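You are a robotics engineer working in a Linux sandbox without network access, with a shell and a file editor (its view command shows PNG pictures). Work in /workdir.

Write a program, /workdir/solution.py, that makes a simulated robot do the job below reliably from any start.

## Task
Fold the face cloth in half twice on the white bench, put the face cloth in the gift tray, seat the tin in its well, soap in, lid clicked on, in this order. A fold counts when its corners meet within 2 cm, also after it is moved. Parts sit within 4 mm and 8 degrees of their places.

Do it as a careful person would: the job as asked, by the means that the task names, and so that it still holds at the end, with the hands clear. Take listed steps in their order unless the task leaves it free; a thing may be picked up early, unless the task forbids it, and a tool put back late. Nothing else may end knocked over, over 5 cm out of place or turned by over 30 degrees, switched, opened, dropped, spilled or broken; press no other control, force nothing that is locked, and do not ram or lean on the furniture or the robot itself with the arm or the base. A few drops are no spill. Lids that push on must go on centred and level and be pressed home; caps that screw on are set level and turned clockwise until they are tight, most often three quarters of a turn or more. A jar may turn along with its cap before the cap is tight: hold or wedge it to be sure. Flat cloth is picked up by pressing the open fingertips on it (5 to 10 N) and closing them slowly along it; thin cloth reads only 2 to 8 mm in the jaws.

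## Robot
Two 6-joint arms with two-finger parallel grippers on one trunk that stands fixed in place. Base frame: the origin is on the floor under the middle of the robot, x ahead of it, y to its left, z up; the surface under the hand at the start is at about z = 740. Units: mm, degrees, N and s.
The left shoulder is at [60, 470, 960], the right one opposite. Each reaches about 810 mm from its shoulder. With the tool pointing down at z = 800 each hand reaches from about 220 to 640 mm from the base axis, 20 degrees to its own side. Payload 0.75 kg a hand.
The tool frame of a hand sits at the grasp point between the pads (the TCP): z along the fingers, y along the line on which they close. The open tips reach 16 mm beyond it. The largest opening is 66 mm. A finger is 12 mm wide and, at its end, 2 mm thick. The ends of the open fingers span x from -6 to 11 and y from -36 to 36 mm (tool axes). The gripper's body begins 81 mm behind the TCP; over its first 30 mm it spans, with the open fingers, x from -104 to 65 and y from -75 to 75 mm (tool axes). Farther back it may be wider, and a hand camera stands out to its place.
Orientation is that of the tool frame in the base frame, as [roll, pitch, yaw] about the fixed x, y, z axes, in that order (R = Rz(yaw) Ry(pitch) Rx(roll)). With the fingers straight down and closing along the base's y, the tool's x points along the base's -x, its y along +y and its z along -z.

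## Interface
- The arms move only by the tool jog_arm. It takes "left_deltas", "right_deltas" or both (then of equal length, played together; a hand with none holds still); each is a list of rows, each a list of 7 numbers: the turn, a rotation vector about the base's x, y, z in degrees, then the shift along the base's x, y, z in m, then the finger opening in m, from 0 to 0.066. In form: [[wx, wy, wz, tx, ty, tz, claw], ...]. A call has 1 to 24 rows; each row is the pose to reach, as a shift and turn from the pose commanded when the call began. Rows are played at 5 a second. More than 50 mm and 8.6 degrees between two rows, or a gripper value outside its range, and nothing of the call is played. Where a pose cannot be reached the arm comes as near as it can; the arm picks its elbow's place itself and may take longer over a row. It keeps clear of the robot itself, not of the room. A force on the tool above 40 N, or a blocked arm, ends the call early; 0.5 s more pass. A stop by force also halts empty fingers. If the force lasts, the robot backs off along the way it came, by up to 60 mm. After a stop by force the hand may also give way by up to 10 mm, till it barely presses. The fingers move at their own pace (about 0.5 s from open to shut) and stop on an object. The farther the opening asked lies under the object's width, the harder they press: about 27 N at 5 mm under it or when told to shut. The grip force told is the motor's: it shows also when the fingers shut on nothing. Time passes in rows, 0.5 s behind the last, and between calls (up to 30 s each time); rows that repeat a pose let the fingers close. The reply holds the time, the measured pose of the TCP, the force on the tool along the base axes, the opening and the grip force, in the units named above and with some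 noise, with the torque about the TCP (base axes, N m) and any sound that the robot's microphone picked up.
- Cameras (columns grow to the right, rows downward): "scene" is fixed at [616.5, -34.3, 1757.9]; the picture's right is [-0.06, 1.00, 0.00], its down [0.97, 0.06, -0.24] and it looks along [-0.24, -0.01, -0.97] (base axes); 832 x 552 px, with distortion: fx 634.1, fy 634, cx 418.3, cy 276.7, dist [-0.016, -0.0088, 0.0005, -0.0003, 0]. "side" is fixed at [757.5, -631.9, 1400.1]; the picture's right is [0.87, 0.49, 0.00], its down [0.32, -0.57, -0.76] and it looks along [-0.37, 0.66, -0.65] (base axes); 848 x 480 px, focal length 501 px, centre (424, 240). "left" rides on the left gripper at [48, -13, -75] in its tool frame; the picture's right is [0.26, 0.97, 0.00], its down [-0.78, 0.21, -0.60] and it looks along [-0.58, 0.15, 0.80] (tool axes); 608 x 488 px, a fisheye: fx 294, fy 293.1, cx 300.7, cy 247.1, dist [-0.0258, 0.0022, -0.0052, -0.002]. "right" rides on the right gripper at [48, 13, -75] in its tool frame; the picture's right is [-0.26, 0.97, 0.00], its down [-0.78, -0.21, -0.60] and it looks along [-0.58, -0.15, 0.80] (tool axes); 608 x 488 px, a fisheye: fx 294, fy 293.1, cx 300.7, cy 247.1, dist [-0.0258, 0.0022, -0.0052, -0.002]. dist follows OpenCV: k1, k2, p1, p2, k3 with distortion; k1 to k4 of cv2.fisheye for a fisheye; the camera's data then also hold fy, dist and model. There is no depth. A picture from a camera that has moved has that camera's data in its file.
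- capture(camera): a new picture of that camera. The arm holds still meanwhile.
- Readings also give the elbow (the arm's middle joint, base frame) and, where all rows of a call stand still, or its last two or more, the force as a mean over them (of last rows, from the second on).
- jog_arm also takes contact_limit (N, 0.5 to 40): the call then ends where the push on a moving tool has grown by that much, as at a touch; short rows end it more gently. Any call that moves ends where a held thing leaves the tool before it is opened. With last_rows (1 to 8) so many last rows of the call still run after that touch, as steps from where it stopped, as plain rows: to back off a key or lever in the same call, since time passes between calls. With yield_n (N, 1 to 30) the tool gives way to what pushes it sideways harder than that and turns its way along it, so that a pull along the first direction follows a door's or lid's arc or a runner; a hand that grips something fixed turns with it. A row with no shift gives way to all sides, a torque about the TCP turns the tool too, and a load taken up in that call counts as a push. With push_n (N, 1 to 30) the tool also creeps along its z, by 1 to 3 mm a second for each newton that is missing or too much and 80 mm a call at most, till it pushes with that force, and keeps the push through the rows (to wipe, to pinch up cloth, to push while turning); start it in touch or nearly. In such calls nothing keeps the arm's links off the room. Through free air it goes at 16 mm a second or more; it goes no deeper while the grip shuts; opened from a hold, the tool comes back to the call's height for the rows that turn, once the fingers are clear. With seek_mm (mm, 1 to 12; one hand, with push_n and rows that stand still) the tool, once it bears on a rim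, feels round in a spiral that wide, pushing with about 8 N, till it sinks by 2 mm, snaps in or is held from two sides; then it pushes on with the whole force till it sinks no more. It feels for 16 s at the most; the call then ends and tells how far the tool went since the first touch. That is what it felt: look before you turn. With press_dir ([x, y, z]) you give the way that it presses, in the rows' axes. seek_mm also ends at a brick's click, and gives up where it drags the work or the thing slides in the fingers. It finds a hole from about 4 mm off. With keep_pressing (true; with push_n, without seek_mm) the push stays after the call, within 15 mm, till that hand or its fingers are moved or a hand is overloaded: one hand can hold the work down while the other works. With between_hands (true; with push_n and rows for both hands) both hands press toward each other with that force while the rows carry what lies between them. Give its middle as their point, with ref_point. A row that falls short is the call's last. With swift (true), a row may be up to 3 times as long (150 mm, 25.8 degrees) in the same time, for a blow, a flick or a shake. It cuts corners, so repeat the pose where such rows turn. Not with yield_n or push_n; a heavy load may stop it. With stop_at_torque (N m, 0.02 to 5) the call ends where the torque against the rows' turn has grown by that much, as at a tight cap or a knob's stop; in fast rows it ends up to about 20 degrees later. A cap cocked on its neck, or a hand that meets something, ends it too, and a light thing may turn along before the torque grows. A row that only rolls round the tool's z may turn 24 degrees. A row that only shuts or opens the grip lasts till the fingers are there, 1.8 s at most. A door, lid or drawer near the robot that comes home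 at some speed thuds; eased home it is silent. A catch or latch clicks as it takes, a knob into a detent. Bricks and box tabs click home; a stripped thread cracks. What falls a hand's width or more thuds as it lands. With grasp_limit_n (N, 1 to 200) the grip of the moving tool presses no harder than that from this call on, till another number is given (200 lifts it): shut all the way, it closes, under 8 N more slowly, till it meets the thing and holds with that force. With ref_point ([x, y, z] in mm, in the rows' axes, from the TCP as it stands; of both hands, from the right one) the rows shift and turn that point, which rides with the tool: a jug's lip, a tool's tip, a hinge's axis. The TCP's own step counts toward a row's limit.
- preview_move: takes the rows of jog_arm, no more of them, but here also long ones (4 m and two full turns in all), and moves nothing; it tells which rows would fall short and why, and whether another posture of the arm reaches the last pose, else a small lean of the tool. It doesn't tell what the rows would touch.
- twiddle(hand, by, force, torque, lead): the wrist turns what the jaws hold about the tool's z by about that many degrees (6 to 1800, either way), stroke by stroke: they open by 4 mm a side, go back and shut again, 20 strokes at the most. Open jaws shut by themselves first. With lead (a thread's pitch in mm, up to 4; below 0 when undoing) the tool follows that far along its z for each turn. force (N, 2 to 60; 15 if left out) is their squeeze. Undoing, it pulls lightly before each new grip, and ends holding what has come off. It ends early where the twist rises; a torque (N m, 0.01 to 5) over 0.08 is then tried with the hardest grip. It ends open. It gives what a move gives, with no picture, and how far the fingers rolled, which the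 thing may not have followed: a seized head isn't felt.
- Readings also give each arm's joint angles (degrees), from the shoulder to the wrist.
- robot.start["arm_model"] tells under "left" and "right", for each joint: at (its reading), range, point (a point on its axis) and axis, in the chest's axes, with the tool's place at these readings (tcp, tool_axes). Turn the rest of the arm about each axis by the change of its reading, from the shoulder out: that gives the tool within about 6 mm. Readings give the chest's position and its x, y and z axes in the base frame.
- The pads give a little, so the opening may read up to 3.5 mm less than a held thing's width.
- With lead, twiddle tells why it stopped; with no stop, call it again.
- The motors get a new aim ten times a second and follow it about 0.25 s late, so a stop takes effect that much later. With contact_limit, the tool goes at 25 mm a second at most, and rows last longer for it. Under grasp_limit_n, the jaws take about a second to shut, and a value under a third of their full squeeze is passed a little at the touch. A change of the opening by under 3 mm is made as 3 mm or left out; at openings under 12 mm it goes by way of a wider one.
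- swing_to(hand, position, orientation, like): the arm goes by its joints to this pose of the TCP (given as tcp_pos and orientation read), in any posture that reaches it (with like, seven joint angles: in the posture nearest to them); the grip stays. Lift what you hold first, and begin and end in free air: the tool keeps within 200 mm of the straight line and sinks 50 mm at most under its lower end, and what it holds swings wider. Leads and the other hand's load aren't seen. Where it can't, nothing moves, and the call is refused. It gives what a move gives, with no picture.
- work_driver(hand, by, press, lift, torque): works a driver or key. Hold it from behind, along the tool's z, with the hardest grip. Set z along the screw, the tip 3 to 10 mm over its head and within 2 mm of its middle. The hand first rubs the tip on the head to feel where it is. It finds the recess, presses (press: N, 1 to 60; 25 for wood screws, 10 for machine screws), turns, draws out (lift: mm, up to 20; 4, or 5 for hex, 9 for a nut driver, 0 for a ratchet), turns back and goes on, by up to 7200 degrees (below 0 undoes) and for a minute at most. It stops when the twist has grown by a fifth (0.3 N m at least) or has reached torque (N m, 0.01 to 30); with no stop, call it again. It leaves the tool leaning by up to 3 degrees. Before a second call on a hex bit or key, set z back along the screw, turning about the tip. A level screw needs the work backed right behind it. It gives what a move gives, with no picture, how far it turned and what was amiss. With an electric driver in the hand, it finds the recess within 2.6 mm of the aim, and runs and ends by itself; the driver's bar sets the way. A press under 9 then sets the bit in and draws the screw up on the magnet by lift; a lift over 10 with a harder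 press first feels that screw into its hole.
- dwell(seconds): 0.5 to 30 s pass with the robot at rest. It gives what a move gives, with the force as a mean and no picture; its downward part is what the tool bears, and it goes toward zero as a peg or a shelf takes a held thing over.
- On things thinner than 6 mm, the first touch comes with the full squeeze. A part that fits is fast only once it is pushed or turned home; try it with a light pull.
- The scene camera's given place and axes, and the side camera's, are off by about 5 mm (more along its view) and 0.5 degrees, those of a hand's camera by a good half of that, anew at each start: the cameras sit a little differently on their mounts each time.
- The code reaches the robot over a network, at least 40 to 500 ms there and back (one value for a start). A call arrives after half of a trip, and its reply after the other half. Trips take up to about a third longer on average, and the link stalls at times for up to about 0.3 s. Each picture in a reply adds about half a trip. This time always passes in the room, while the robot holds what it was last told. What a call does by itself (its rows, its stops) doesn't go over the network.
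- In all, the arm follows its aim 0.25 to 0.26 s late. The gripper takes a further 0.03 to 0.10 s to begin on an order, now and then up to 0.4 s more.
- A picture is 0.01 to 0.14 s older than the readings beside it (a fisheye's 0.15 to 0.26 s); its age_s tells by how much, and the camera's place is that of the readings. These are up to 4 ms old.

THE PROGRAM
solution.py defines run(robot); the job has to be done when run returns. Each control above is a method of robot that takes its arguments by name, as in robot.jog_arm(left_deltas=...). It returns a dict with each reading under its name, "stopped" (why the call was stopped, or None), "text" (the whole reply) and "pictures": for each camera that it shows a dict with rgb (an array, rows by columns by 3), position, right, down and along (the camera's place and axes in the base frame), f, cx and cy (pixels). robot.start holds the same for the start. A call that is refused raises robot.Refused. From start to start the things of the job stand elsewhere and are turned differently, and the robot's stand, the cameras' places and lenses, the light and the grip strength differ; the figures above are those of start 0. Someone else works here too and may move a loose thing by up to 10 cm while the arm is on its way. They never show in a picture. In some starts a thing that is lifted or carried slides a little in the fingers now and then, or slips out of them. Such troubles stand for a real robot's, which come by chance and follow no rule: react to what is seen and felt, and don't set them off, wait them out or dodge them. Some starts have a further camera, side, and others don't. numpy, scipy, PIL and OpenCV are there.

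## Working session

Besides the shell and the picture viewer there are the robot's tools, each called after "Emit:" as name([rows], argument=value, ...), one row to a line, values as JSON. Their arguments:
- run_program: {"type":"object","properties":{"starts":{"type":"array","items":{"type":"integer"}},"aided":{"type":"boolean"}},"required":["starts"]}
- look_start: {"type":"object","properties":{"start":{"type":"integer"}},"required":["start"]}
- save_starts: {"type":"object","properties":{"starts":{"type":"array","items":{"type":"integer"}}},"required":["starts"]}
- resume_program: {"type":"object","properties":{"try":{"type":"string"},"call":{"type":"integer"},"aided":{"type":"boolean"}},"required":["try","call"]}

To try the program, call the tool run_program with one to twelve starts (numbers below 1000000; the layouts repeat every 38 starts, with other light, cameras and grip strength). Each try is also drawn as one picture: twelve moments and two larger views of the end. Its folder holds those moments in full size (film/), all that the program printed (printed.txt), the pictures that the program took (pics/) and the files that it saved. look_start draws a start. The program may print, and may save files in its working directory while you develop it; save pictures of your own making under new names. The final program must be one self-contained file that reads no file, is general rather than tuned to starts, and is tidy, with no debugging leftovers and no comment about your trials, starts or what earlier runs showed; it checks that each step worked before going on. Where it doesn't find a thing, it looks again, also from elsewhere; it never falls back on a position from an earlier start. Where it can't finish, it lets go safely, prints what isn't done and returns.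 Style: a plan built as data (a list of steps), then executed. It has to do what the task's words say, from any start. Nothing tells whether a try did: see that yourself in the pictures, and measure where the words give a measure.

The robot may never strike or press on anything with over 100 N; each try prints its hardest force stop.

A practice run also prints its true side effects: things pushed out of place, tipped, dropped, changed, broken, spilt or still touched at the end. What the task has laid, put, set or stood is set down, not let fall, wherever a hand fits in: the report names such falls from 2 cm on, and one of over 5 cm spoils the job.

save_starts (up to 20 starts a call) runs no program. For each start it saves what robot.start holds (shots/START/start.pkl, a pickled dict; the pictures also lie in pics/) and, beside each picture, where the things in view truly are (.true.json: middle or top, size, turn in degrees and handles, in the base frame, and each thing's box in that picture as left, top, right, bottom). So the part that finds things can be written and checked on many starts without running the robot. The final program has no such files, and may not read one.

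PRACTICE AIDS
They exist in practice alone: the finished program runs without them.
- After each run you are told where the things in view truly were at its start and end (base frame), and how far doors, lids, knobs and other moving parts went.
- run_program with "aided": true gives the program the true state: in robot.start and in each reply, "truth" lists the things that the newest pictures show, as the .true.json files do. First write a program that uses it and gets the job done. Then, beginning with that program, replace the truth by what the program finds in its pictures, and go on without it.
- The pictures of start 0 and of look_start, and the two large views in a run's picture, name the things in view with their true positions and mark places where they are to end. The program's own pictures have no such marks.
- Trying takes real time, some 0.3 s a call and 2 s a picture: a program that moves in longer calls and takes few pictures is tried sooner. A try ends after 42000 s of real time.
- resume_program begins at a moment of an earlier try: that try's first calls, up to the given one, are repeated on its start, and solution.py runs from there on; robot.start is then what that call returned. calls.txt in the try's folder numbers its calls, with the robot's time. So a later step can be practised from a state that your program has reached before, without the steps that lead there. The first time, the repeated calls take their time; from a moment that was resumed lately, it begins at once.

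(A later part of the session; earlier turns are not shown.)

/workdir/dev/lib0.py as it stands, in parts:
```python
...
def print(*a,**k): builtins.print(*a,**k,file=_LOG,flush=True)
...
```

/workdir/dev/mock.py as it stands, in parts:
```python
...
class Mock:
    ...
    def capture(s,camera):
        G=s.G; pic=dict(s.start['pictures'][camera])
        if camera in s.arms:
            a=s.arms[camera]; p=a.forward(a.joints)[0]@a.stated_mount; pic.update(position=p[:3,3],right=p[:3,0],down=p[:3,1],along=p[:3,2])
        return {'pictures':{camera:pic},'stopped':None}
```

View /workdir/dev/img/a.png

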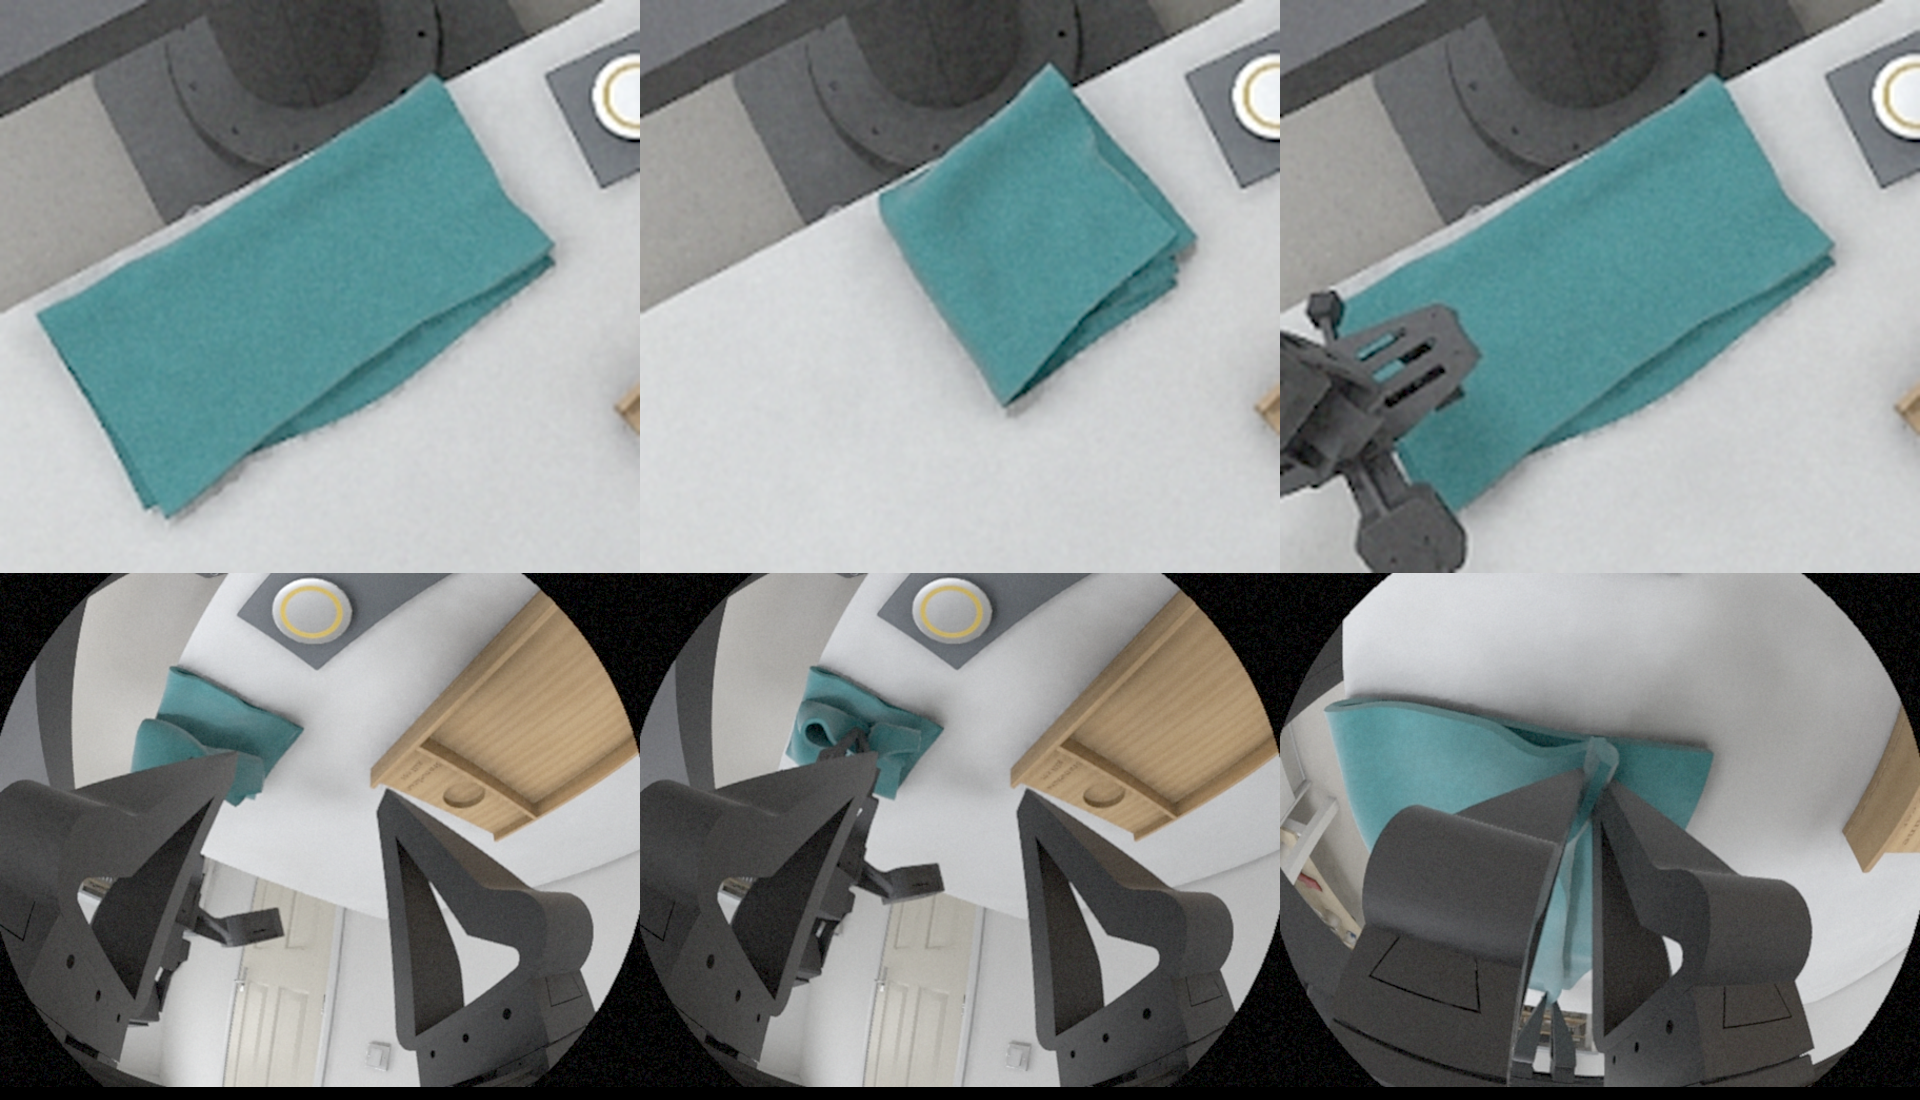

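View /workdir/dev/img/b.png

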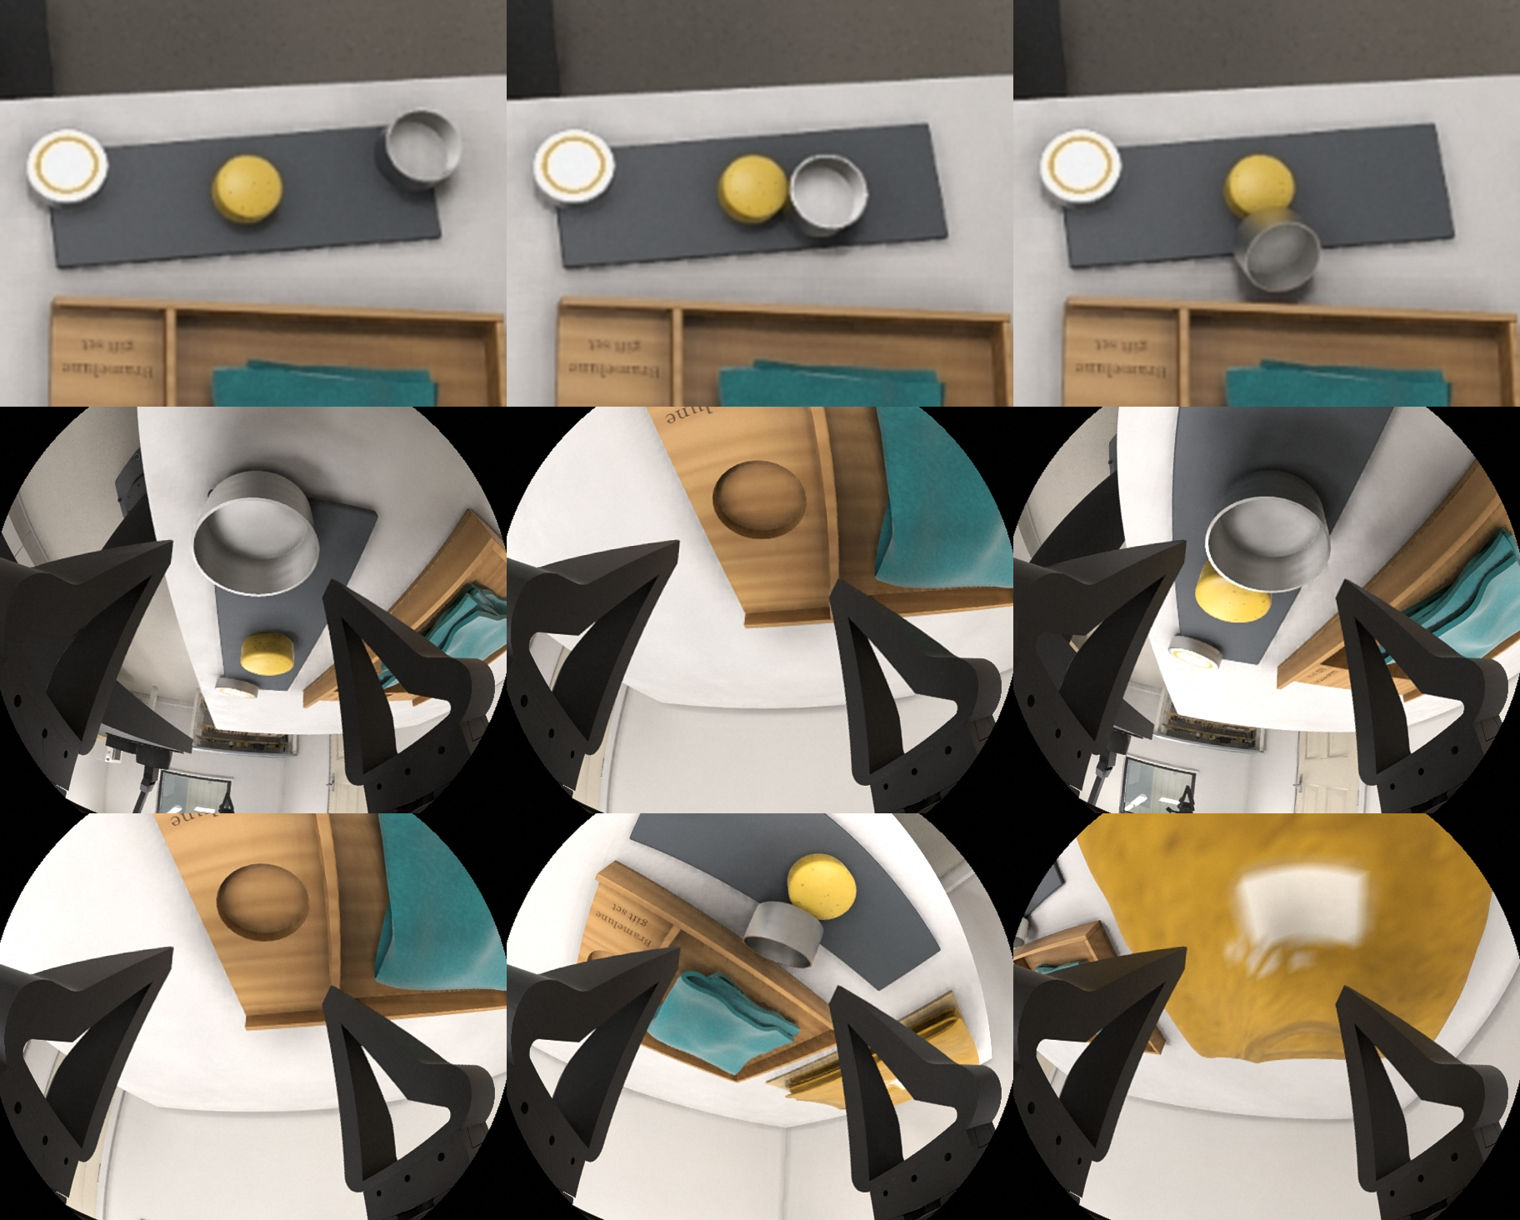

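```bash
cd /workdir
cat src/b_view.py; cat > solution.py <<'E'
def run(robot):
    s = robot.start
    print({k: v for k, v in s.items() if k.startswith("left") or k in ("time", "stopped")})
    for cam in ("left", "scene"):
        r = robot.capture(camera=cam)
        print([t for t in r.get("truth", []) if "cloth" in str(t)])
E
```

```text
# ---------------------------------------------------------------- pictures

def stated_pose(picture):
    u, _, v = np.linalg.svd(np.array([picture["right"], picture["down"], picture["along"]], float).T)
    return frame(picture["position"], u @ v)


def sample(image, pixels):
    """Image values at fractional pixels, given as an array of rows x columns x 2."""
    return cv2.remap(image, pixels.astype(np.float32), None, cv2.INTER_LINEAR, borderMode=cv2.BORDER_CONSTANT)


class Chart:
    """A grid on a level plane, for looking at a picture as from straight above."""

    def __init__(self, height, cell, area=WORK_AREA):
        self.cell, self.origin = cell, np.array([area[0], area[2], height])
        x, y = np.meshgrid(np.arange(area[0], area[1], cell), np.arange(area[2], area[3], cell))
        self.points = np.dstack([x, y, np.full_like(x, height)]).astype(float)

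    @classmethod
    def around(cls, point, radius, cell):
        return cls(point[2], cell, (point[0] - radius, point[0] + radius, point[1] - radius, point[1] + radius))

    def world(self, cells):
        cells = np.asarray(cells, float)
        return self.origin + self.cell * np.concatenate([cells, 0 * cells[..., :1]], -1)


class View:
    """A picture, its lens and the pose of the camera that took it. white is how that camera tends to see the bench."""

    def __init__(self, picture, pose, white=None):
        self.pose = pose
        self.focal = np.array([picture["f"], picture.get("fy", picture["f"])], float)
        self.centre = np.array([picture["cx"], picture["cy"]], float)
        self.fisheye = picture.get("model") == "fisheye"
        self.dist = np.array(picture.get("dist", [0.0] * 5), float)
        self.rgb = cv2.GaussianBlur(np.asarray(picture["rgb"], np.float32)[..., :3], (0, 0), 0.7)
        self.clear = np.zeros(self.rgb.shape[:2], np.uint8)
        self.clear[2:-2, 2:-2] = 1
        if self.fisheye:
            rows, columns = np.indices(self.clear.shape)
            self.clear[np.hypot(columns - self.centre[0], rows - self.centre[1]) > self.focal[0]] = 0
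        self.white = self.bench_colour(white)
        red, green, blue = np.moveaxis((self.rgb + 6) / self.white, 2, 0)
        self.warm = (red - blue) / (red + blue)
        self.teal = (green - red) / (green + red)
        self.yellow = (green - blue) / (green + blue)
        self.light = (red + green + blue) / 3
        self.tone = np.sqrt(np.dstack([red, green, blue]))
        self.brown, self.gold, self.green = red - blue, green - blue, green - red
        self.shade = np.sqrt(self.light)
        self.dim = np.minimum(self.rgb.max(2), 110) / 400

    def bench_colour(self, white):
        usual, purity = (np.full(3, 180.0, np.float32), 0.6) if white is None else (white, 0.88)
        colours = sample(self.rgb, self.project(Chart(BENCH, 8.0).points)).reshape(-1, 3) + 6
        shares = colours / usual
        colours = colours[shares.min(1) > np.maximum(purity * shares.max(1), 0.45)]
        if len(colours) < 50:
            return usual
        brightness = colours.sum(1)
        return np.median(colours[brightness >= np.median(brightness)], 0)

    def posed(self, pose):
        view = copy.copy(self)
        view.pose = pose
        return view

    def project(self, points):
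        x, y, z = np.moveaxis((np.asarray(points, float) - self.pose[:3, 3]) @ self.pose[:3, :3], -1, 0)
        k = self.dist
        if self.fisheye:
            radius = np.hypot(x, y) + 1e-9
            angle = np.minimum(np.arctan2(radius, z), 1.4)
            a = angle ** 2
            gain = angle * (1 + a * (k[0] + a * (k[1] + a * (k[2] + a * k[3])))) / radius
            x, y = x * gain, y * gain
        else:
            x, y = x / np.maximum(z, 1.0), y / np.maximum(z, 1.0)
            a = x * x + y * y
            b = np.minimum(a, 1.5)
            gain = 1 + b * (k[0] + b * (k[1] + b * k[4]))
            x, y = (x * gain + 2 * k[2] * x * y + k[3] * (a + 2 * x * x),
                    y * gain + 2 * k[3] * x * y + k[2] * (a + 2 * y * y))
        return np.stack([x, y], -1) * self.focal + self.centre

    def hide(self, corners):
        """Marks what the convex body with these corners covers."""
        pixels = self.project(corners[:, None] + np.linspace(0, 1, 3)[:, None, None, None] * (corners - corners[:, None]))
        cv2.fillConvexPoly(self.clear, cv2.convexHull(pixels.reshape(-1, 2).round().astype(np.int32)), 0)

    def at(self, image, points):
        pixels = self.project(points)
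        return sample(image, pixels) if pixels.ndim == 3 else sample(image, pixels.reshape(1, -1, 2))[0]

    def sees(self, points):
        return self.at(self.clear, points) > 0

    def across(self, edge, offsets):
        """Pixels and normals of an edge, and the picture's slope at these offsets from it."""
        pixels = self.project(edge.points)
        along = unit(self.project(edge.points + 0.1 * edge.tangents) - pixels + 1e-12)
        normals = along[:, ::-1] * [-1, 1]
        section = pixels[:, None] + normals[:, None] * offsets[:, None]
        profile = np.mean([sample(getattr(self, edge.channel), section + along[:, None] * k) for k in (-1.5, 0, 1.5)], 0)
        slope = np.gradient(profile, offsets, axis=1)
        if slope.ndim == 3:
            return pixels, normals, np.linalg.norm(slope, axis=2)
        return pixels, normals, edge.sign * slope if edge.sign else np.abs(slope)

    def match(self, edge, reach):
        """For each point of an edge, the strongest slope within reach: its pixel, normal and whether there is one."""
        offsets = np.arange(-reach - 1, reach + 1.1, 0.5)
        pixels, normals, slope = self.across(edge, offsets)
        inner = slope[:, 1:-1]
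        peaks = inner * (inner >= slope[:, :-2]) * (inner >= slope[:, 2:])
        best = 1 + np.argmax(peaks * (1 - 0.6 * (offsets[1:-1] / (reach + 1)) ** 2), 1)
        before, top, after = (slope[np.arange(len(best)), best + k] for k in (-1, 0, 1))
        offset = offsets[best] + 0.25 * np.clip((before - after) / np.minimum(before - 2 * top + after, -1e-9), -1, 1)
        found = pixels + normals * offset[:, None]
        good = (top > EDGE_SLOPE) & (top >= np.maximum(before, after)) & (np.abs(offset) < reach)
        return found, normals, good & (sample(self.clear, found[None])[0] > 0)


# An edge shows in one channel of a view, as a rise (sign 1) or fall (-1) toward its right, or either way (0).
Edge = namedtuple("Edge", "points tangents channel sign")
Fit = namedtuple("Fit", "pose support seen")


def line(start, end, count, channel="tone", sign=0):
    start, end = np.array(start, float), np.array(end, float)
    return Edge(np.linspace(start, end, count), np.tile(unit(end - start), (count, 1)), channel, sign)


def circle(radius, height, channel="tone", sign=0, centre=(0, 0), count=48):
    angles = np.arange(count) * 2 * np.pi / count
    out = np.stack([np.cos(angles), np.sin(angles), 0 * angles], 1)
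    return Edge(out * radius + [*centre, height], np.cross(UP, out), channel, sign)


def posed_edges(view, shape, pose):
    """The shape's edges that show in the view, each in the shape's frame and in the world."""
    return [(edge, edge._replace(points=place(pose, edge.points), tangents=edge.tangents @ pose[:3, :3].T))
            for edge in shape(place(inverse(pose), view.pose[:3, 3]))]


def scan_shape(view, shape, guess, spread, start):
    """Tries many steps from the guess, and returns the one that lays the shape on the most edges."""
    offsets, rows, motions = np.arange(-60.0, 61.0), [], []
    for edge, posed in posed_edges(view, shape, nudged(guess, start)):
        pixels, normals, slope = view.across(posed, offsets)
        free = sample(view.clear, pixels[:, None] + normals[:, None] * offsets[:, None])
        rows.append(np.maximum(slope, 0) / (np.abs(slope) + 2 * EDGE_SLOPE) * free)
        motions.append([((view.project(place(nudged(guess, start + dx), edge.points)) - pixels) * normals).sum(1) / 0.01
                        for dx in np.eye(6) * 0.01])
    table, motion = np.vstack(rows).astype(np.float32), np.hstack(motions)
    random = np.random.default_rng(0)
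    steps = random.normal(size=(6000, 6)) * spread
    for blur, scatter in ((2.0, 0.3), (1.5, 0.15), (1.0, 0.07), (0.7, 0.0)):
        columns = np.clip(np.rint((steps - start) @ motion).astype(int) + 60, 0, 120)
        score = cv2.GaussianBlur(table, (13, 1), blur)[np.arange(len(table)), columns].mean(1)
        best = steps[np.argsort(0.004 * ((steps / spread) ** 2).sum(1) - score)[:60]]
        steps = np.repeat(best, 60, 0) + random.normal(size=(3600, 6)) * spread * scatter
    return best[0]


def fit_shape(views, shape, guess, spread, reaches, pivot=None, start=(0,) * 6):
    """Moves a shape's edges onto those in the views, searching less widely each round.

    shape(eye) lists the edges that show from an eye in the shape's frame. In the result, support is
    the share of the points in sight that lie on an edge, and seen is the share that is in sight.
    """
    x = np.array(start, float)
    for reach in reaches:
        pose, matches, in_sight, total = nudged(guess, x, pivot), [], 0, 0
        for view in views:
            parts = []
            for edge, posed in posed_edges(view, shape, pose):
                found, normals, good = view.match(posed, reach)
                visible = view.sees(posed.points)
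                parts.append(np.hstack([edge.points, found, normals])[good & visible])
                in_sight, total = in_sight + visible.sum(), total + len(visible)
            matches.append((view, *np.hsplit(np.vstack(parts), [3, 5])))

        def misfit(step):
            trial = nudged(guess, step, pivot)
            return np.concatenate([((view.project(place(trial, points)) - found) * normals).sum(1)
                                   for view, points, found, normals in matches])

        x = solve(misfit, x, spread, max(reach / 5, 0.6), rounds=3)
    return Fit(nudged(guess, x, pivot), np.sum(np.abs(misfit(x)) < 0.8) / max(in_sight, 1), in_sight / total)


# ---------------------------------------------------------------- the fingers

def finger_edges(_eye):
    """The outline of the fully open fingers as a hand camera sees it, in the tool frame."""
    outline = (((14.61, 13.85, -14), (9.12, 1.72, 13.6), 20), ((6.67, -0.2, 16), (0.26, -0.2, 16), 5),
               ((-1.99, 0, 13.6), (-14.09, 3.07, -24), 24))
    return [line(*(np.add([start, end], [0, OPEN / 2, 0]) * [1, side, 1]), count, "dim", side)
            for side in (-1, 1) for start, end, count in outline]


def finger_bodies(opening):
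    """Corners of convex bodies that hold the fingers and their knuckles, in the tool frame."""
    blade = [(10, -1.2, 17), (-2.5, -1.2, 17), (10, 2, 17), (-2.5, 2, 17), (22, -1.2, -45), (-24, 3, -45),
             (23, 30, -45), (-24, 30, -45)]
    knuckle = [(21, -1.2, -29), (21, 26, -29), (-24, 3, -45), (-24, 40, -40), (24, -1.2, -70), (24, 45, -70),
               (-40, 3, -70), (-40, 60, -70)]
    return [(np.array(body) + [0, opening / 2, 0]) * [1, side, 1] for body in (blade, knuckle) for side in (-1, 1)]


# ---------------------------------------------------------------- the tray

def tray_outline(eye):
    """The edges between tray and bench, anticlockwise."""
    x, y = TRAY_HALF
    right, left = (0 if side * eye[1] > y else TRAY_HEIGHT for side in (-1, 1))
    closed, low = 0 if eye[0] < -x else TRAY_HEIGHT, 0 if eye[0] > x else BLOCK_HEIGHT
    sides = (((5 - x, -y, right), (x - 5, -y, right), 48), ((x, 12 - y, low), (x, y - 12, low), 34),
             ((x - 5, y, left), (5 - x, y, left), 48), ((-x, y - 5, closed), (-x, 5 - y, closed), 34))
    return [line(*side, "brown", -1) for side in sides]


def tray_edges(eye):
    x, y, top = TRAY_HALF[0] - TRAY_WALL, TRAY_HALF[1] - TRAY_WALL, TRAY_HEIGHT
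    edges = tray_outline(eye) + [circle(WELL_RADIUS, BLOCK_HEIGHT, centre=(WELL_X, 0))]
    edges += [line((at, 5 - y, top), (at, y - 5, top), 30) for at in (-x, DIVIDER_X, DIVIDER_X + TRAY_WALL)]
    for side in (-y, y):
        edges += [line((5 - x, side, top), (DIVIDER_X - 5, side, top), 30), line((82, side, top), (x, side, top), 10)]
    return edges


def search_tray(view, yaws):
    """The place and turn of the wooden rectangle that has bare bench round it."""
    chart = Chart(BENCH + TRAY_HEIGHT / 2, 5.0)
    wood = (view.warm > 0.17) & (view.yellow < 0.33)
    evidence = np.where(wood, 1.0, np.where(view.light > 0.5, -1.0, 0.0)).astype(np.float32) * view.clear
    evidence = view.at(evidence, chart.points)
    grid = Chart.around(np.zeros(3), 220, chart.cell).points
    best = (0.3, None)
    for yaw in yaws:
        beyond = (np.abs(grid @ turn(UP * yaw))[..., :2] - TRAY_HALF).max(2)
        kernel = np.select([beyond < -40, beyond < 0, beyond < 25], [0.3, 1.0, -1.0]).astype(np.float32)
        score = cv2.filter2D(evidence, -1, kernel / np.abs(kernel).sum(), borderType=cv2.BORDER_CONSTANT)
        _, peak, _, cell = cv2.minMaxLoc(score)
        if peak > best[0]:
            best = (peak, frame(level(chart.world(cell), BENCH), turn(UP * yaw)))
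    return best[1]


def upright(pose):
    return frame(level(pose[:3, 3], BENCH), turn(UP * azimuth_of(pose[:3, 0])))


def fit_tray(views, guess, spread, pivot=None):
    outline = fit_shape(views, tray_outline, guess, spread, (20, 12, 6, 4), pivot)
    start = step_between(*(pose @ frame(place(inverse(guess), guess[:3, 3] if pivot is None else pivot))
                           for pose in (guess, outline.pose)))
    return fit_shape(views, tray_edges, guess, spread, (4, 3, 2), pivot, start)


def find_tray(view, spread, yaw=None):
    """The tray's pose from one view, or None. yaw is its turn where that is roughly known."""
    rough = search_tray(view, range(0, 180, 4) if yaw is None else yaw + np.arange(-32, 33, 4))
    if rough is None:
        return None
    flips = (0, 180) if yaw is None else (0,)
    fit = max((fit_tray([view], rough @ frame(rotation=turn(UP * flip)), spread) for flip in flips),
              key=lambda each: each.support)
    return fit if fit.support > 0.55 and fit.seen > 0.4 else None
```

Emit:
resume_program(try="063_start248", call=69, aided=true)

```text
start 248: the program ran to its end; ended at 123 s after 2 calls; force stops 0; side effects: face cloth is still touched; picture: runs/064_start248/film.png
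truly, at the start (base frame, mm): face cloth middle [559.0, -143.0, 743.0], its own corners [[406.0, 17.0, 743.0], [400.0, -285.0, 743.0], [703.0, -296.0, 743.0], [709.0, 5.0, 743.0]], 100% lying open; white bench top [680.0, 190.0, 740.0], turned -90.0 degrees; gift tray top [574.0, 228.0, 745.0], turned -74.0 degrees; gift tray middle [584.0, 192.0, 754.0], turned -74.0 degrees; soap tin middle [312.0, 326.0, 759.0], turned -169.0 degrees; round soap middle [355.0, 215.0, 758.0], turned 87.0 degrees; soap tin lid middle [351.0, 126.0, 752.0], turned 87.0 degrees; tin board middle [355.0, 215.0, 743.0], turned -93.0 degrees; folded yellow t-shirt middle [504.0, 556.0, 775.0], turned -89.0 degrees
truly, at the end (base frame, mm): face cloth middle [352.0, -56.0, 760.0], its own corners [[390.0, -18.0, 799.0], [372.0, -6.0, 792.0], [371.0, -5.0, 808.0], [395.0, -20.0, 791.0]], 24% lying open; white bench top [680.0, 190.0, 740.0], turned -90.0 degrees; gift tray top [574.0, 228.0, 745.0], turned -74.0 degrees; gift tray middle [584.0, 192.0, 754.0], turned -74.0 degrees; soap tin middle [312.0, 326.0, 759.0], turned -169.0 degrees; round soap middle [355.0, 215.0, 758.0], turned 87.0 degrees; soap tin lid middle [351.0, 126.0, 752.0], turned 87.0 degrees; tin board middle [355.0, 215.0, 743.0], turned -93.0 degrees
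{'stopped': None, 'time': 122.8, 'left_tcp_pos': [390.5, -14.3, 812.1], 'left_orientation': [-142.9, -3.0, 144.9], 'left_force': [-0.8, 1.2, -4.6], 'left_ft_torque': [-0.06, -0.04, 0.04], 'left_grip_width': 7.6, 'left_finger_force': 27.8, 'left_joint angles': [43.9, 56.4, 0.0, 54.0, 39.6, 71.0, -4.2], 'left_elbow': [263.9, 274.0, 1075.9], "left joints allow a turn about the tool's z of": [170.0, -180.0]}
[{'name': 'face cloth', 'centre': [352.0, -56.0, 759.0], 'corners': [[269.0, 10.0, 766.0], [291.0, -124.0, 765.0], [445.0, -116.0, 745.0], [368.0, 5.0, 800.0]], 'top_z': 808.0, 'own_corners': [[390.0, -18.0, 798.0], [372.0, -6.0, 792.0], [371.0, -5.0, 808.0], [395.0, -20.0, 791.0]], 'lies_open': 0.24}]
[{'name': 'face cloth', 'centre': [352.0, -56.0, 759.0], 'corners': [[269.0, 10.0, 766.0], [291.0, -124.0, 765.0], [445.0, -116.0, 745.0], [368.0, 5.0, 800.0]], 'top_z': 808.0, 'own_corners': [[390.0, -18.0, 798.0], [372.0, -6.0, 792.0], [371.0, -5.0, 808.0], [395.0, -20.0, 791.0]], 'lies_open': 0.24}]
```

```bash
cd /workdir && cp dev/sol_063.py solution.py; cat dev/hooks.py | head -80; cat dev/ld.py; cat dev/t118.py; cat dev/x23.py dev/x19.py dev/x32.py; cat dev/build.sh
```

```text
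# ---- dev hooks
import pickle, builtins, sys, traceback, time as _time
np.set_printoptions(precision=1, suppress=True, linewidth=200)
_OUT = open('out.txt', 'w')
def note(*a): builtins.print(*a, file=_OUT, flush=True)
class Spy:
    def __init__(s, robot):
        s.robot, s.start, s.Refused, s.log, s.truth, s.time = robot, robot.start, robot.Refused, [], {}, 0
        s.take(robot.start)
    def take(s, r):
        tr = r.get('truth')
        if isinstance(tr, dict): tr = tr['things']
        for t in tr or []:
            if 'centre' in t or t['name'] == 'white bench': s.truth[t['name']] = t
        s.time = r.get('time', s.time)
    def __getattr__(s, name):
        def call(**k):
            r = getattr(s.robot, name)(**k); s.take(r)
            s.log.append((name, k, r))
            if name == 'capture': note(len(s.log), 'capture', k['camera'])
            else:
                hs = [h for h in HANDS if h + '_deltas' in k]
                note(len(s.log), name, 't', r.get('time'), {a: b for a, b in k.items() if 'deltas' not in a} or '',
                     *['%s n%d %s F%s w%s' % (h[0], len(k[h + '_deltas']), np.array(r[h + '_tcp_pos']), np.array(r[h + '_force']), r[h + '_grip_width']) for h in hs], r['stopped'] or '')
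            return r
        return call
LAYOUTS={(528, -172): 0, (504, -229): 1, (535, -55): 2, (547, -192): 3, (502, -126): 4, (569, -114): 5, (519, -187): 6, (561, -174): 7, (515, -216): 8, (456, -69): 9, (541, -204): 10, (516, -167): 11, (496, -126): 12, (450, -85): 13, (570, -78): 14, (480, -226): 15, (510, -221): 16, (486, -248): 17, (524, -122): 18, (516, -221): 19, (559, -143): 20, (504, -21): 21, (517, -96): 22, (467, -146): 23, (525, -134): 24, (550, -177): 25, (521, -64): 26, (471, -132): 27, (498, -128): 28, (501, -223): 29, (464, -2): 30, (434, -138): 31, (486, -108): 32, (501, -93): 33, (495, -196): 34, (539, -171): 35, (533, -148): 36, (532, -252): 37}
def layout():
    c=[t for t in (SPY.start['truth']['things'] if isinstance(SPY.start['truth'],dict) else SPY.start['truth']) if t['name']=='face cloth'][0]['centre']
    return LAYOUTS[min(LAYOUTS,key=lambda k:abs(k[0]-c[0])+abs(k[1]-c[1]))]
def run(robot):
    global SPY
    SPY = Spy(robot); job = Job(SPY); SPY.job = job; SPY.extra = {}
    try: experiment(job)
    except Exception: builtins.print(traceback.format_exc().split('\n')[-2][-200:]); note(traceback.format_exc())
    finally:
        for e in SPY.log:
            for p in e[2].get('pictures', {}).values(): p.pop('rgb', None)
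        cal = {h: (a.offsets, a.shift, a.mount) for h, a in job.rig.arms.items()}
        st = {**SPY.start, "pictures": {c: {k: v for k, v in p.items() if k != "rgb"} for c, p in SPY.start["pictures"].items()}}
        pickle.dump(dict(start=st, log=SPY.log, cal=cal, fixed=job.rig.fixed, tray=job.tray, extra=SPY.extra), open('log.pkl', 'wb'))
def prepare(job):
    calibrate_left(job); t=SPY.truth['gift tray']; SPY.W=job.tray@inverse(frame(level(t['centre'],740),turn(UP*t['yaw']))); SPY.W=frame(job.tray[:3,3]-level(t['centre'],740))
    calibrate_right(job); tcorners(); note('cal',job.rig.right.offsets,job.rig.right.shift,SPY.W[:3,3])
ORDER=[]
def tcorners():
    c=np.array(SPY.truth['face cloth']['own_corners'],float)
    if not ORDER:
        a=np.degrees(np.arctan2(*(c-c.mean(0))[:,[1,0]].T)); ORDER.extend(int(np.argmin(np.abs(wrapped(a-t)))) for t in (135,-135,-45,45))
    return place(SPY.W,c[ORDER])
def I(a): return ' '.join('%d'%round(x) for x in np.ravel(a))
NAMES={'tin':'soap tin','soap':'round soap','lid':'soap tin lid'}
LOOKS={}; P={}
def probe(job,tag,data=None):
    job=SPY.job; rig=job.rig
    if tag in('spot','hover','gripped','held','well','opened','seated'):
        arm=rig.left; SPY.extra.setdefault('parts',[]).append((tag,len(SPY.log),arm.pose,arm.width,[tuple(d) if isinstance(d,Fit) else d for d in data],dict(SPY.truth)))
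        if tag=='well' or NAMES[data[0]] not in SPY.truth: return
        t=SPY.truth['gift tray']; T=SPY.W@frame(level(t['centre'],740),turn(UP*t['yaw']))
        name,f=data[:2]; t=SPY.truth[NAMES[name]]; h={'tin':28,'soap':24,'lid':13}[name]; c=place(SPY.W,t['centre'])
        note('##',tag,name,'true',c,'tilt',t['tilt'],'in tray',place(inverse(T),c+UP*h/2),'tips-top',arm.tips-c-UP*h/2,
             *(['fit-true',place(f.pose,(0,0,-h/2))-c,'tilt %.1f sup %.2f seen %.2f'%(tilt_of(f.pose),f.support,f.seen)] if f else ['nofit'])); return
    for c in LOOKS.get(tag,[]): rig.look(c)
    c=tcorners(); tips={h:a.tips for h,a in rig.arms.items()}
    SPY.extra.setdefault('probe',[]).append((tag,len(SPY.log),c,tips,{h:a.width for h,a in rig.arms.items()},data,SPY.truth['face cloth']['top_z'],dict(P),{h:a.pose for h,a in rig.arms.items()}))
    note('##',tag,c.round().tolist())
    if tag in('fold2','carried','end'): print(tag[0]+'%d'%np.linalg.norm(c[:,None,:2]-c[:,:2],axis=2).max(),end=' ')
import glob,pickle,json,sys,time
import numpy as np
np.set_printoptions(precision=2,suppress=True,linewidth=200)
def load(g,parts='a-y'):
    for f in sorted(glob.glob('/workdir/src/[%s]_*.py'%parts)): exec(compile(open(f).read(),f,'exec'),g)
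def start(i): return pickle.load(open(f'/workdir/shots/{i}/start.pkl','rb'))
def truth(i):
    out={}
    for c in('scene','left','right','side'):
        for t in json.load(open(f'/workdir/shots/{i}/pics/000_{c}.true.json'))['things']:
            if 'centre' in t or t['name']=='white bench': out.setdefault(t['name'],t)
    return out
def grid(ims,cols,w,name='a'):
    import cv2
    ims=[cv2.resize(np.ascontiguousarray(i),(w,int(i.shape[0]*w/i.shape[1])),interpolation=cv2.INTER_AREA if w<i.shape[1] else cv2.INTER_CUBIC) for i in ims]; rows=[]
    for k in range(0,len(ims),cols):
        r=ims[k:k+cols]; h=max(i.shape[0] for i in r)
        rows.append(np.hstack([np.pad(i,((0,h-i.shape[0]),(0,0),(0,0))) for i in r]+[np.zeros((h,w,3),np.uint8)]*(cols-len(r))))
    cv2.imwrite(f'/workdir/dev/img/{name}.png',np.vstack(rows)[:,:,::-1])
def draw(v,sets,scale=1,crop=None,mask=True):
    import cv2
    im=v.rgb.copy()
    if mask: im[v.clear==0]=im[v.clear==0]*0.6+[70,0,70]
    im=cv2.resize(im.astype(np.uint8),None,fx=scale,fy=scale,interpolation=cv2.INTER_CUBIC)
    for P,col in sets:
        for p in v.project(P).reshape(-1,3-1): cv2.circle(im,(int(round((p[0]+.5)*scale-.5)),int(round((p[1]+.5)*scale-.5))),1,col,-1)
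    if crop is not None:
        c=v.project(crop[0])*scale; r=crop[1]*scale; im=np.pad(im,((r,r),(r,r),(0,0))); im=im[int(c[1]):int(c[1])+2*r,int(c[0]):int(c[0])+2*r]
    return im
class Replay:
    class Refused(Exception): pass
    def __init__(s,run):
        import cv2,re
        s.dir='/workdir/runs/'+run; s.d=pickle.load(open(s.dir+'/log.pkl','rb')); s.log=s.d['log']; s.n=0
        s.start=s.d.get('start') or start(int(re.search(r'start(\d+)',run).group(1)))
        for c,p in s.start['pictures'].items():
            if 'rgb' not in p: p['rgb']=s.rgb(0,c) 
    def rgb(s,n,c):
        import cv2
        fs=[f for f in sorted(glob.glob(s.dir+'/pics/*.png')) if '/000_' not in f]
        f=fs[s.captures().index(n)] if n else f'{s.dir}/pics/000_{c}.png'; assert c in f.split('/')[-1]
        return cv2.imread(f)[:,:,::-1].copy() if __import__('os').path.exists(f) else np.zeros((8,8,3),np.uint8)
    def reply(s,n):
        r=dict(s.log[n-1][2]); r['pictures']={c:{**p,'rgb':s.rgb(n,c)} for c,p in r.get('pictures',{}).items()}; return r
    def __getattr__(s,name):
        def call(**k):
            s.n+=1; assert s.log[s.n-1][0]==name,(s.n,name,s.log[s.n-1][0]); return s.reply(s.n)
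        return call
    def truth(s,n):
        out={}
        for r in [s.start]+[e[2] for e in s.log[:n]]:
            tr=r.get('truth')
            if isinstance(tr,dict): tr=tr['things']
            for t in tr or []:
                if 'centre' in t or t['name']=='white bench': out[t['name']]=t
        return out
    def captures(s,cam=None): return [i+1 for i,e in enumerate(s.log) if e[0]=='capture' and cam in (None,e[1]['camera'])]
    def view(s,G,n):
        """calibrated view of call n, and the rig at that time"""
        rig=G['Rig'](s); rig.fixed=s.d['fixed']
        for h,a in rig.arms.items(): a.offsets,a.shift,a.mount=s.d['cal'][h]
        for e in s.log[:n][::-1]:
            if 'time' in e[2]:
                for a in rig.arms.values(): a.read(e[2])
                break
        s.n=n-1; return rig.look(s.log[n-1][1]['camera']),rig
def scatter(x,y,c=None,title='',w=300,h=240,lines=False):
    import cv2
    im=np.full((h,w,3),255,np.uint8); x,y=np.asarray(x,float),np.asarray(y,float)
    lo=np.array([x.min(),y.min()]); hi=np.array([x.max(),y.max()]); sp=np.maximum(hi-lo,1e-6)
    f=lambda a,b:(int(10+(a-lo[0])/sp[0]*(w-20)),int(h-22-(b-lo[1])/sp[1]*(h-44)))
    cv2.line(im,f(lo[0],0),f(hi[0],0),(200,200,200)); cv2.line(im,f(0,lo[1]),f(0,hi[1]),(200,200,200))
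    for i in range(len(x)):
        u=0 if c is None else float(np.clip(c[i],-1,1)); cv2.circle(im,f(x[i],y[i]),2,(int(120+135*u),int(120-120*abs(u)),int(120-135*u)) if abs(u)<.88 else ((255,0,0) if u>0 else (0,0,255)),-1)
    cv2.putText(im,'%s y %.2f..%.2f'%(title,lo[1],hi[1]),(4,13),0,.42,(0,0,0)); cv2.putText(im,'x %.2f..%.2f'%(lo[0],hi[0]),(4,h-5),0,.42,(0,0,0)); cv2.rectangle(im,(0,0),(w-1,h-1),(0,0,0)); return im
import sys,glob,pickle,numpy as np
np.set_printoptions(precision=1,suppress=True,linewidth=200)
def rows(run):
    for d in sorted(glob.glob('runs/%s_start*'%run)):
        try: L=pickle.load(open(d+'/log.pkl','rb'))
        except Exception as e: continue
        yield d[5:],L
for run in sys.argv[1:]:
    A=[];B=[]
    for name,L in rows(run):
        pr={}
        for p in L['extra'].get('probe',[]): pr.setdefault(p[0],p)
        if 'carried' not in pr: continue
        f=pr['fold2'][2]; c=pr['carried'][2]
        T=L['tray']; a=np.arctan2(T[1,0],T[0,0])+np.pi/2-np.radians(10)   # packet axes in the tray
        R=np.array([[np.cos(a),-np.sin(a),0],[np.sin(a),np.cos(a),0],[0,0,1]])
        cc=(c-c[3])@R; cc=np.c_[cc[:,1],-cc[:,0],cc[:,2]]   # bench axes: x outward of fold 1, y outward of fold 2
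        ff=f-f[3]; A.append(ff[:3].ravel()); B.append(cc[:3].ravel())
        m=lambda q,n:np.linalg.norm(q[:,None,:n]-q[:,:n],axis=2).max()
        print(name,'fold',ff[:3].ravel().round().astype(int),'%d/%d'%(m(f,2),m(f,3)),' tray',cc[:3].ravel().round().astype(int),'%d/%d'%(m(c,2),m(c,3)))
    print('mean fold',np.mean(A,0),'\nsd       ',np.std(A,0),'\nmean tray',np.mean(B,0),'\nsd       ',np.std(B,0))
LOOKS.update(pinch3=['left'],down3=['left'],open3=['left'],carried=['left'],down2=['left'])
def experiment(job):
    prepare(job)
    left=carry_out(job,PLAN[2:5])
    if left: print('FAILED',left[0].name)
def experiment(job):
    prepare(job)
    left=carry_out(job,PLAN[2:7])
    if not left and layout()%4==0:
        try: lay_aside(job,LID,fetch(job,LID))
        except Trouble as e: print(e)
        job.let_go_safely(); print('aside',SPY.truth['soap tin lid']['centre'])
    left=left or carry_out(job,PLAN[7:])
    if left: print('FAILED',left[0].name)
    job.let_go_safely(); probe(job,'end')
def soap_deep(job):
    def enter(held, mouth):
        return lower(job, SOAP, held, mouth, job.rig.left.tips[2] - foot_of(job, SOAP, held)[2, 3] - P['gap']) > 3
    put_in(job, SOAP, enter)
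def experiment(job):
    P['gap']=(1.5,-2,-2)[layout()%3]
    prepare(job); job.free_spot=np.array([340.,-20,740])
    left=carry_out(job,[PLAN[5],PLAN[6]._replace(action=soap_deep)])
    print('gap',P['gap'],'opened',[round(p[3]) for p in SPY.extra['parts'] if p[0]=='opened'])
    if left: print('FAILED',left[0].name)
#!/bin/bash
# build.sh [experiment]  -> solution.py
cd /workdir
if [ -n "$1" ]; then cat src/[a-y]_*.py dev/hooks.py dev/$1.py > solution.py; else cat src/[a-y]_*.py | grep -vE '^\s*(probe|note)\(' > solution.py; fi
python3 -m py_compile solution.py && python3 dev/lint.py && wc -l solution.py
```

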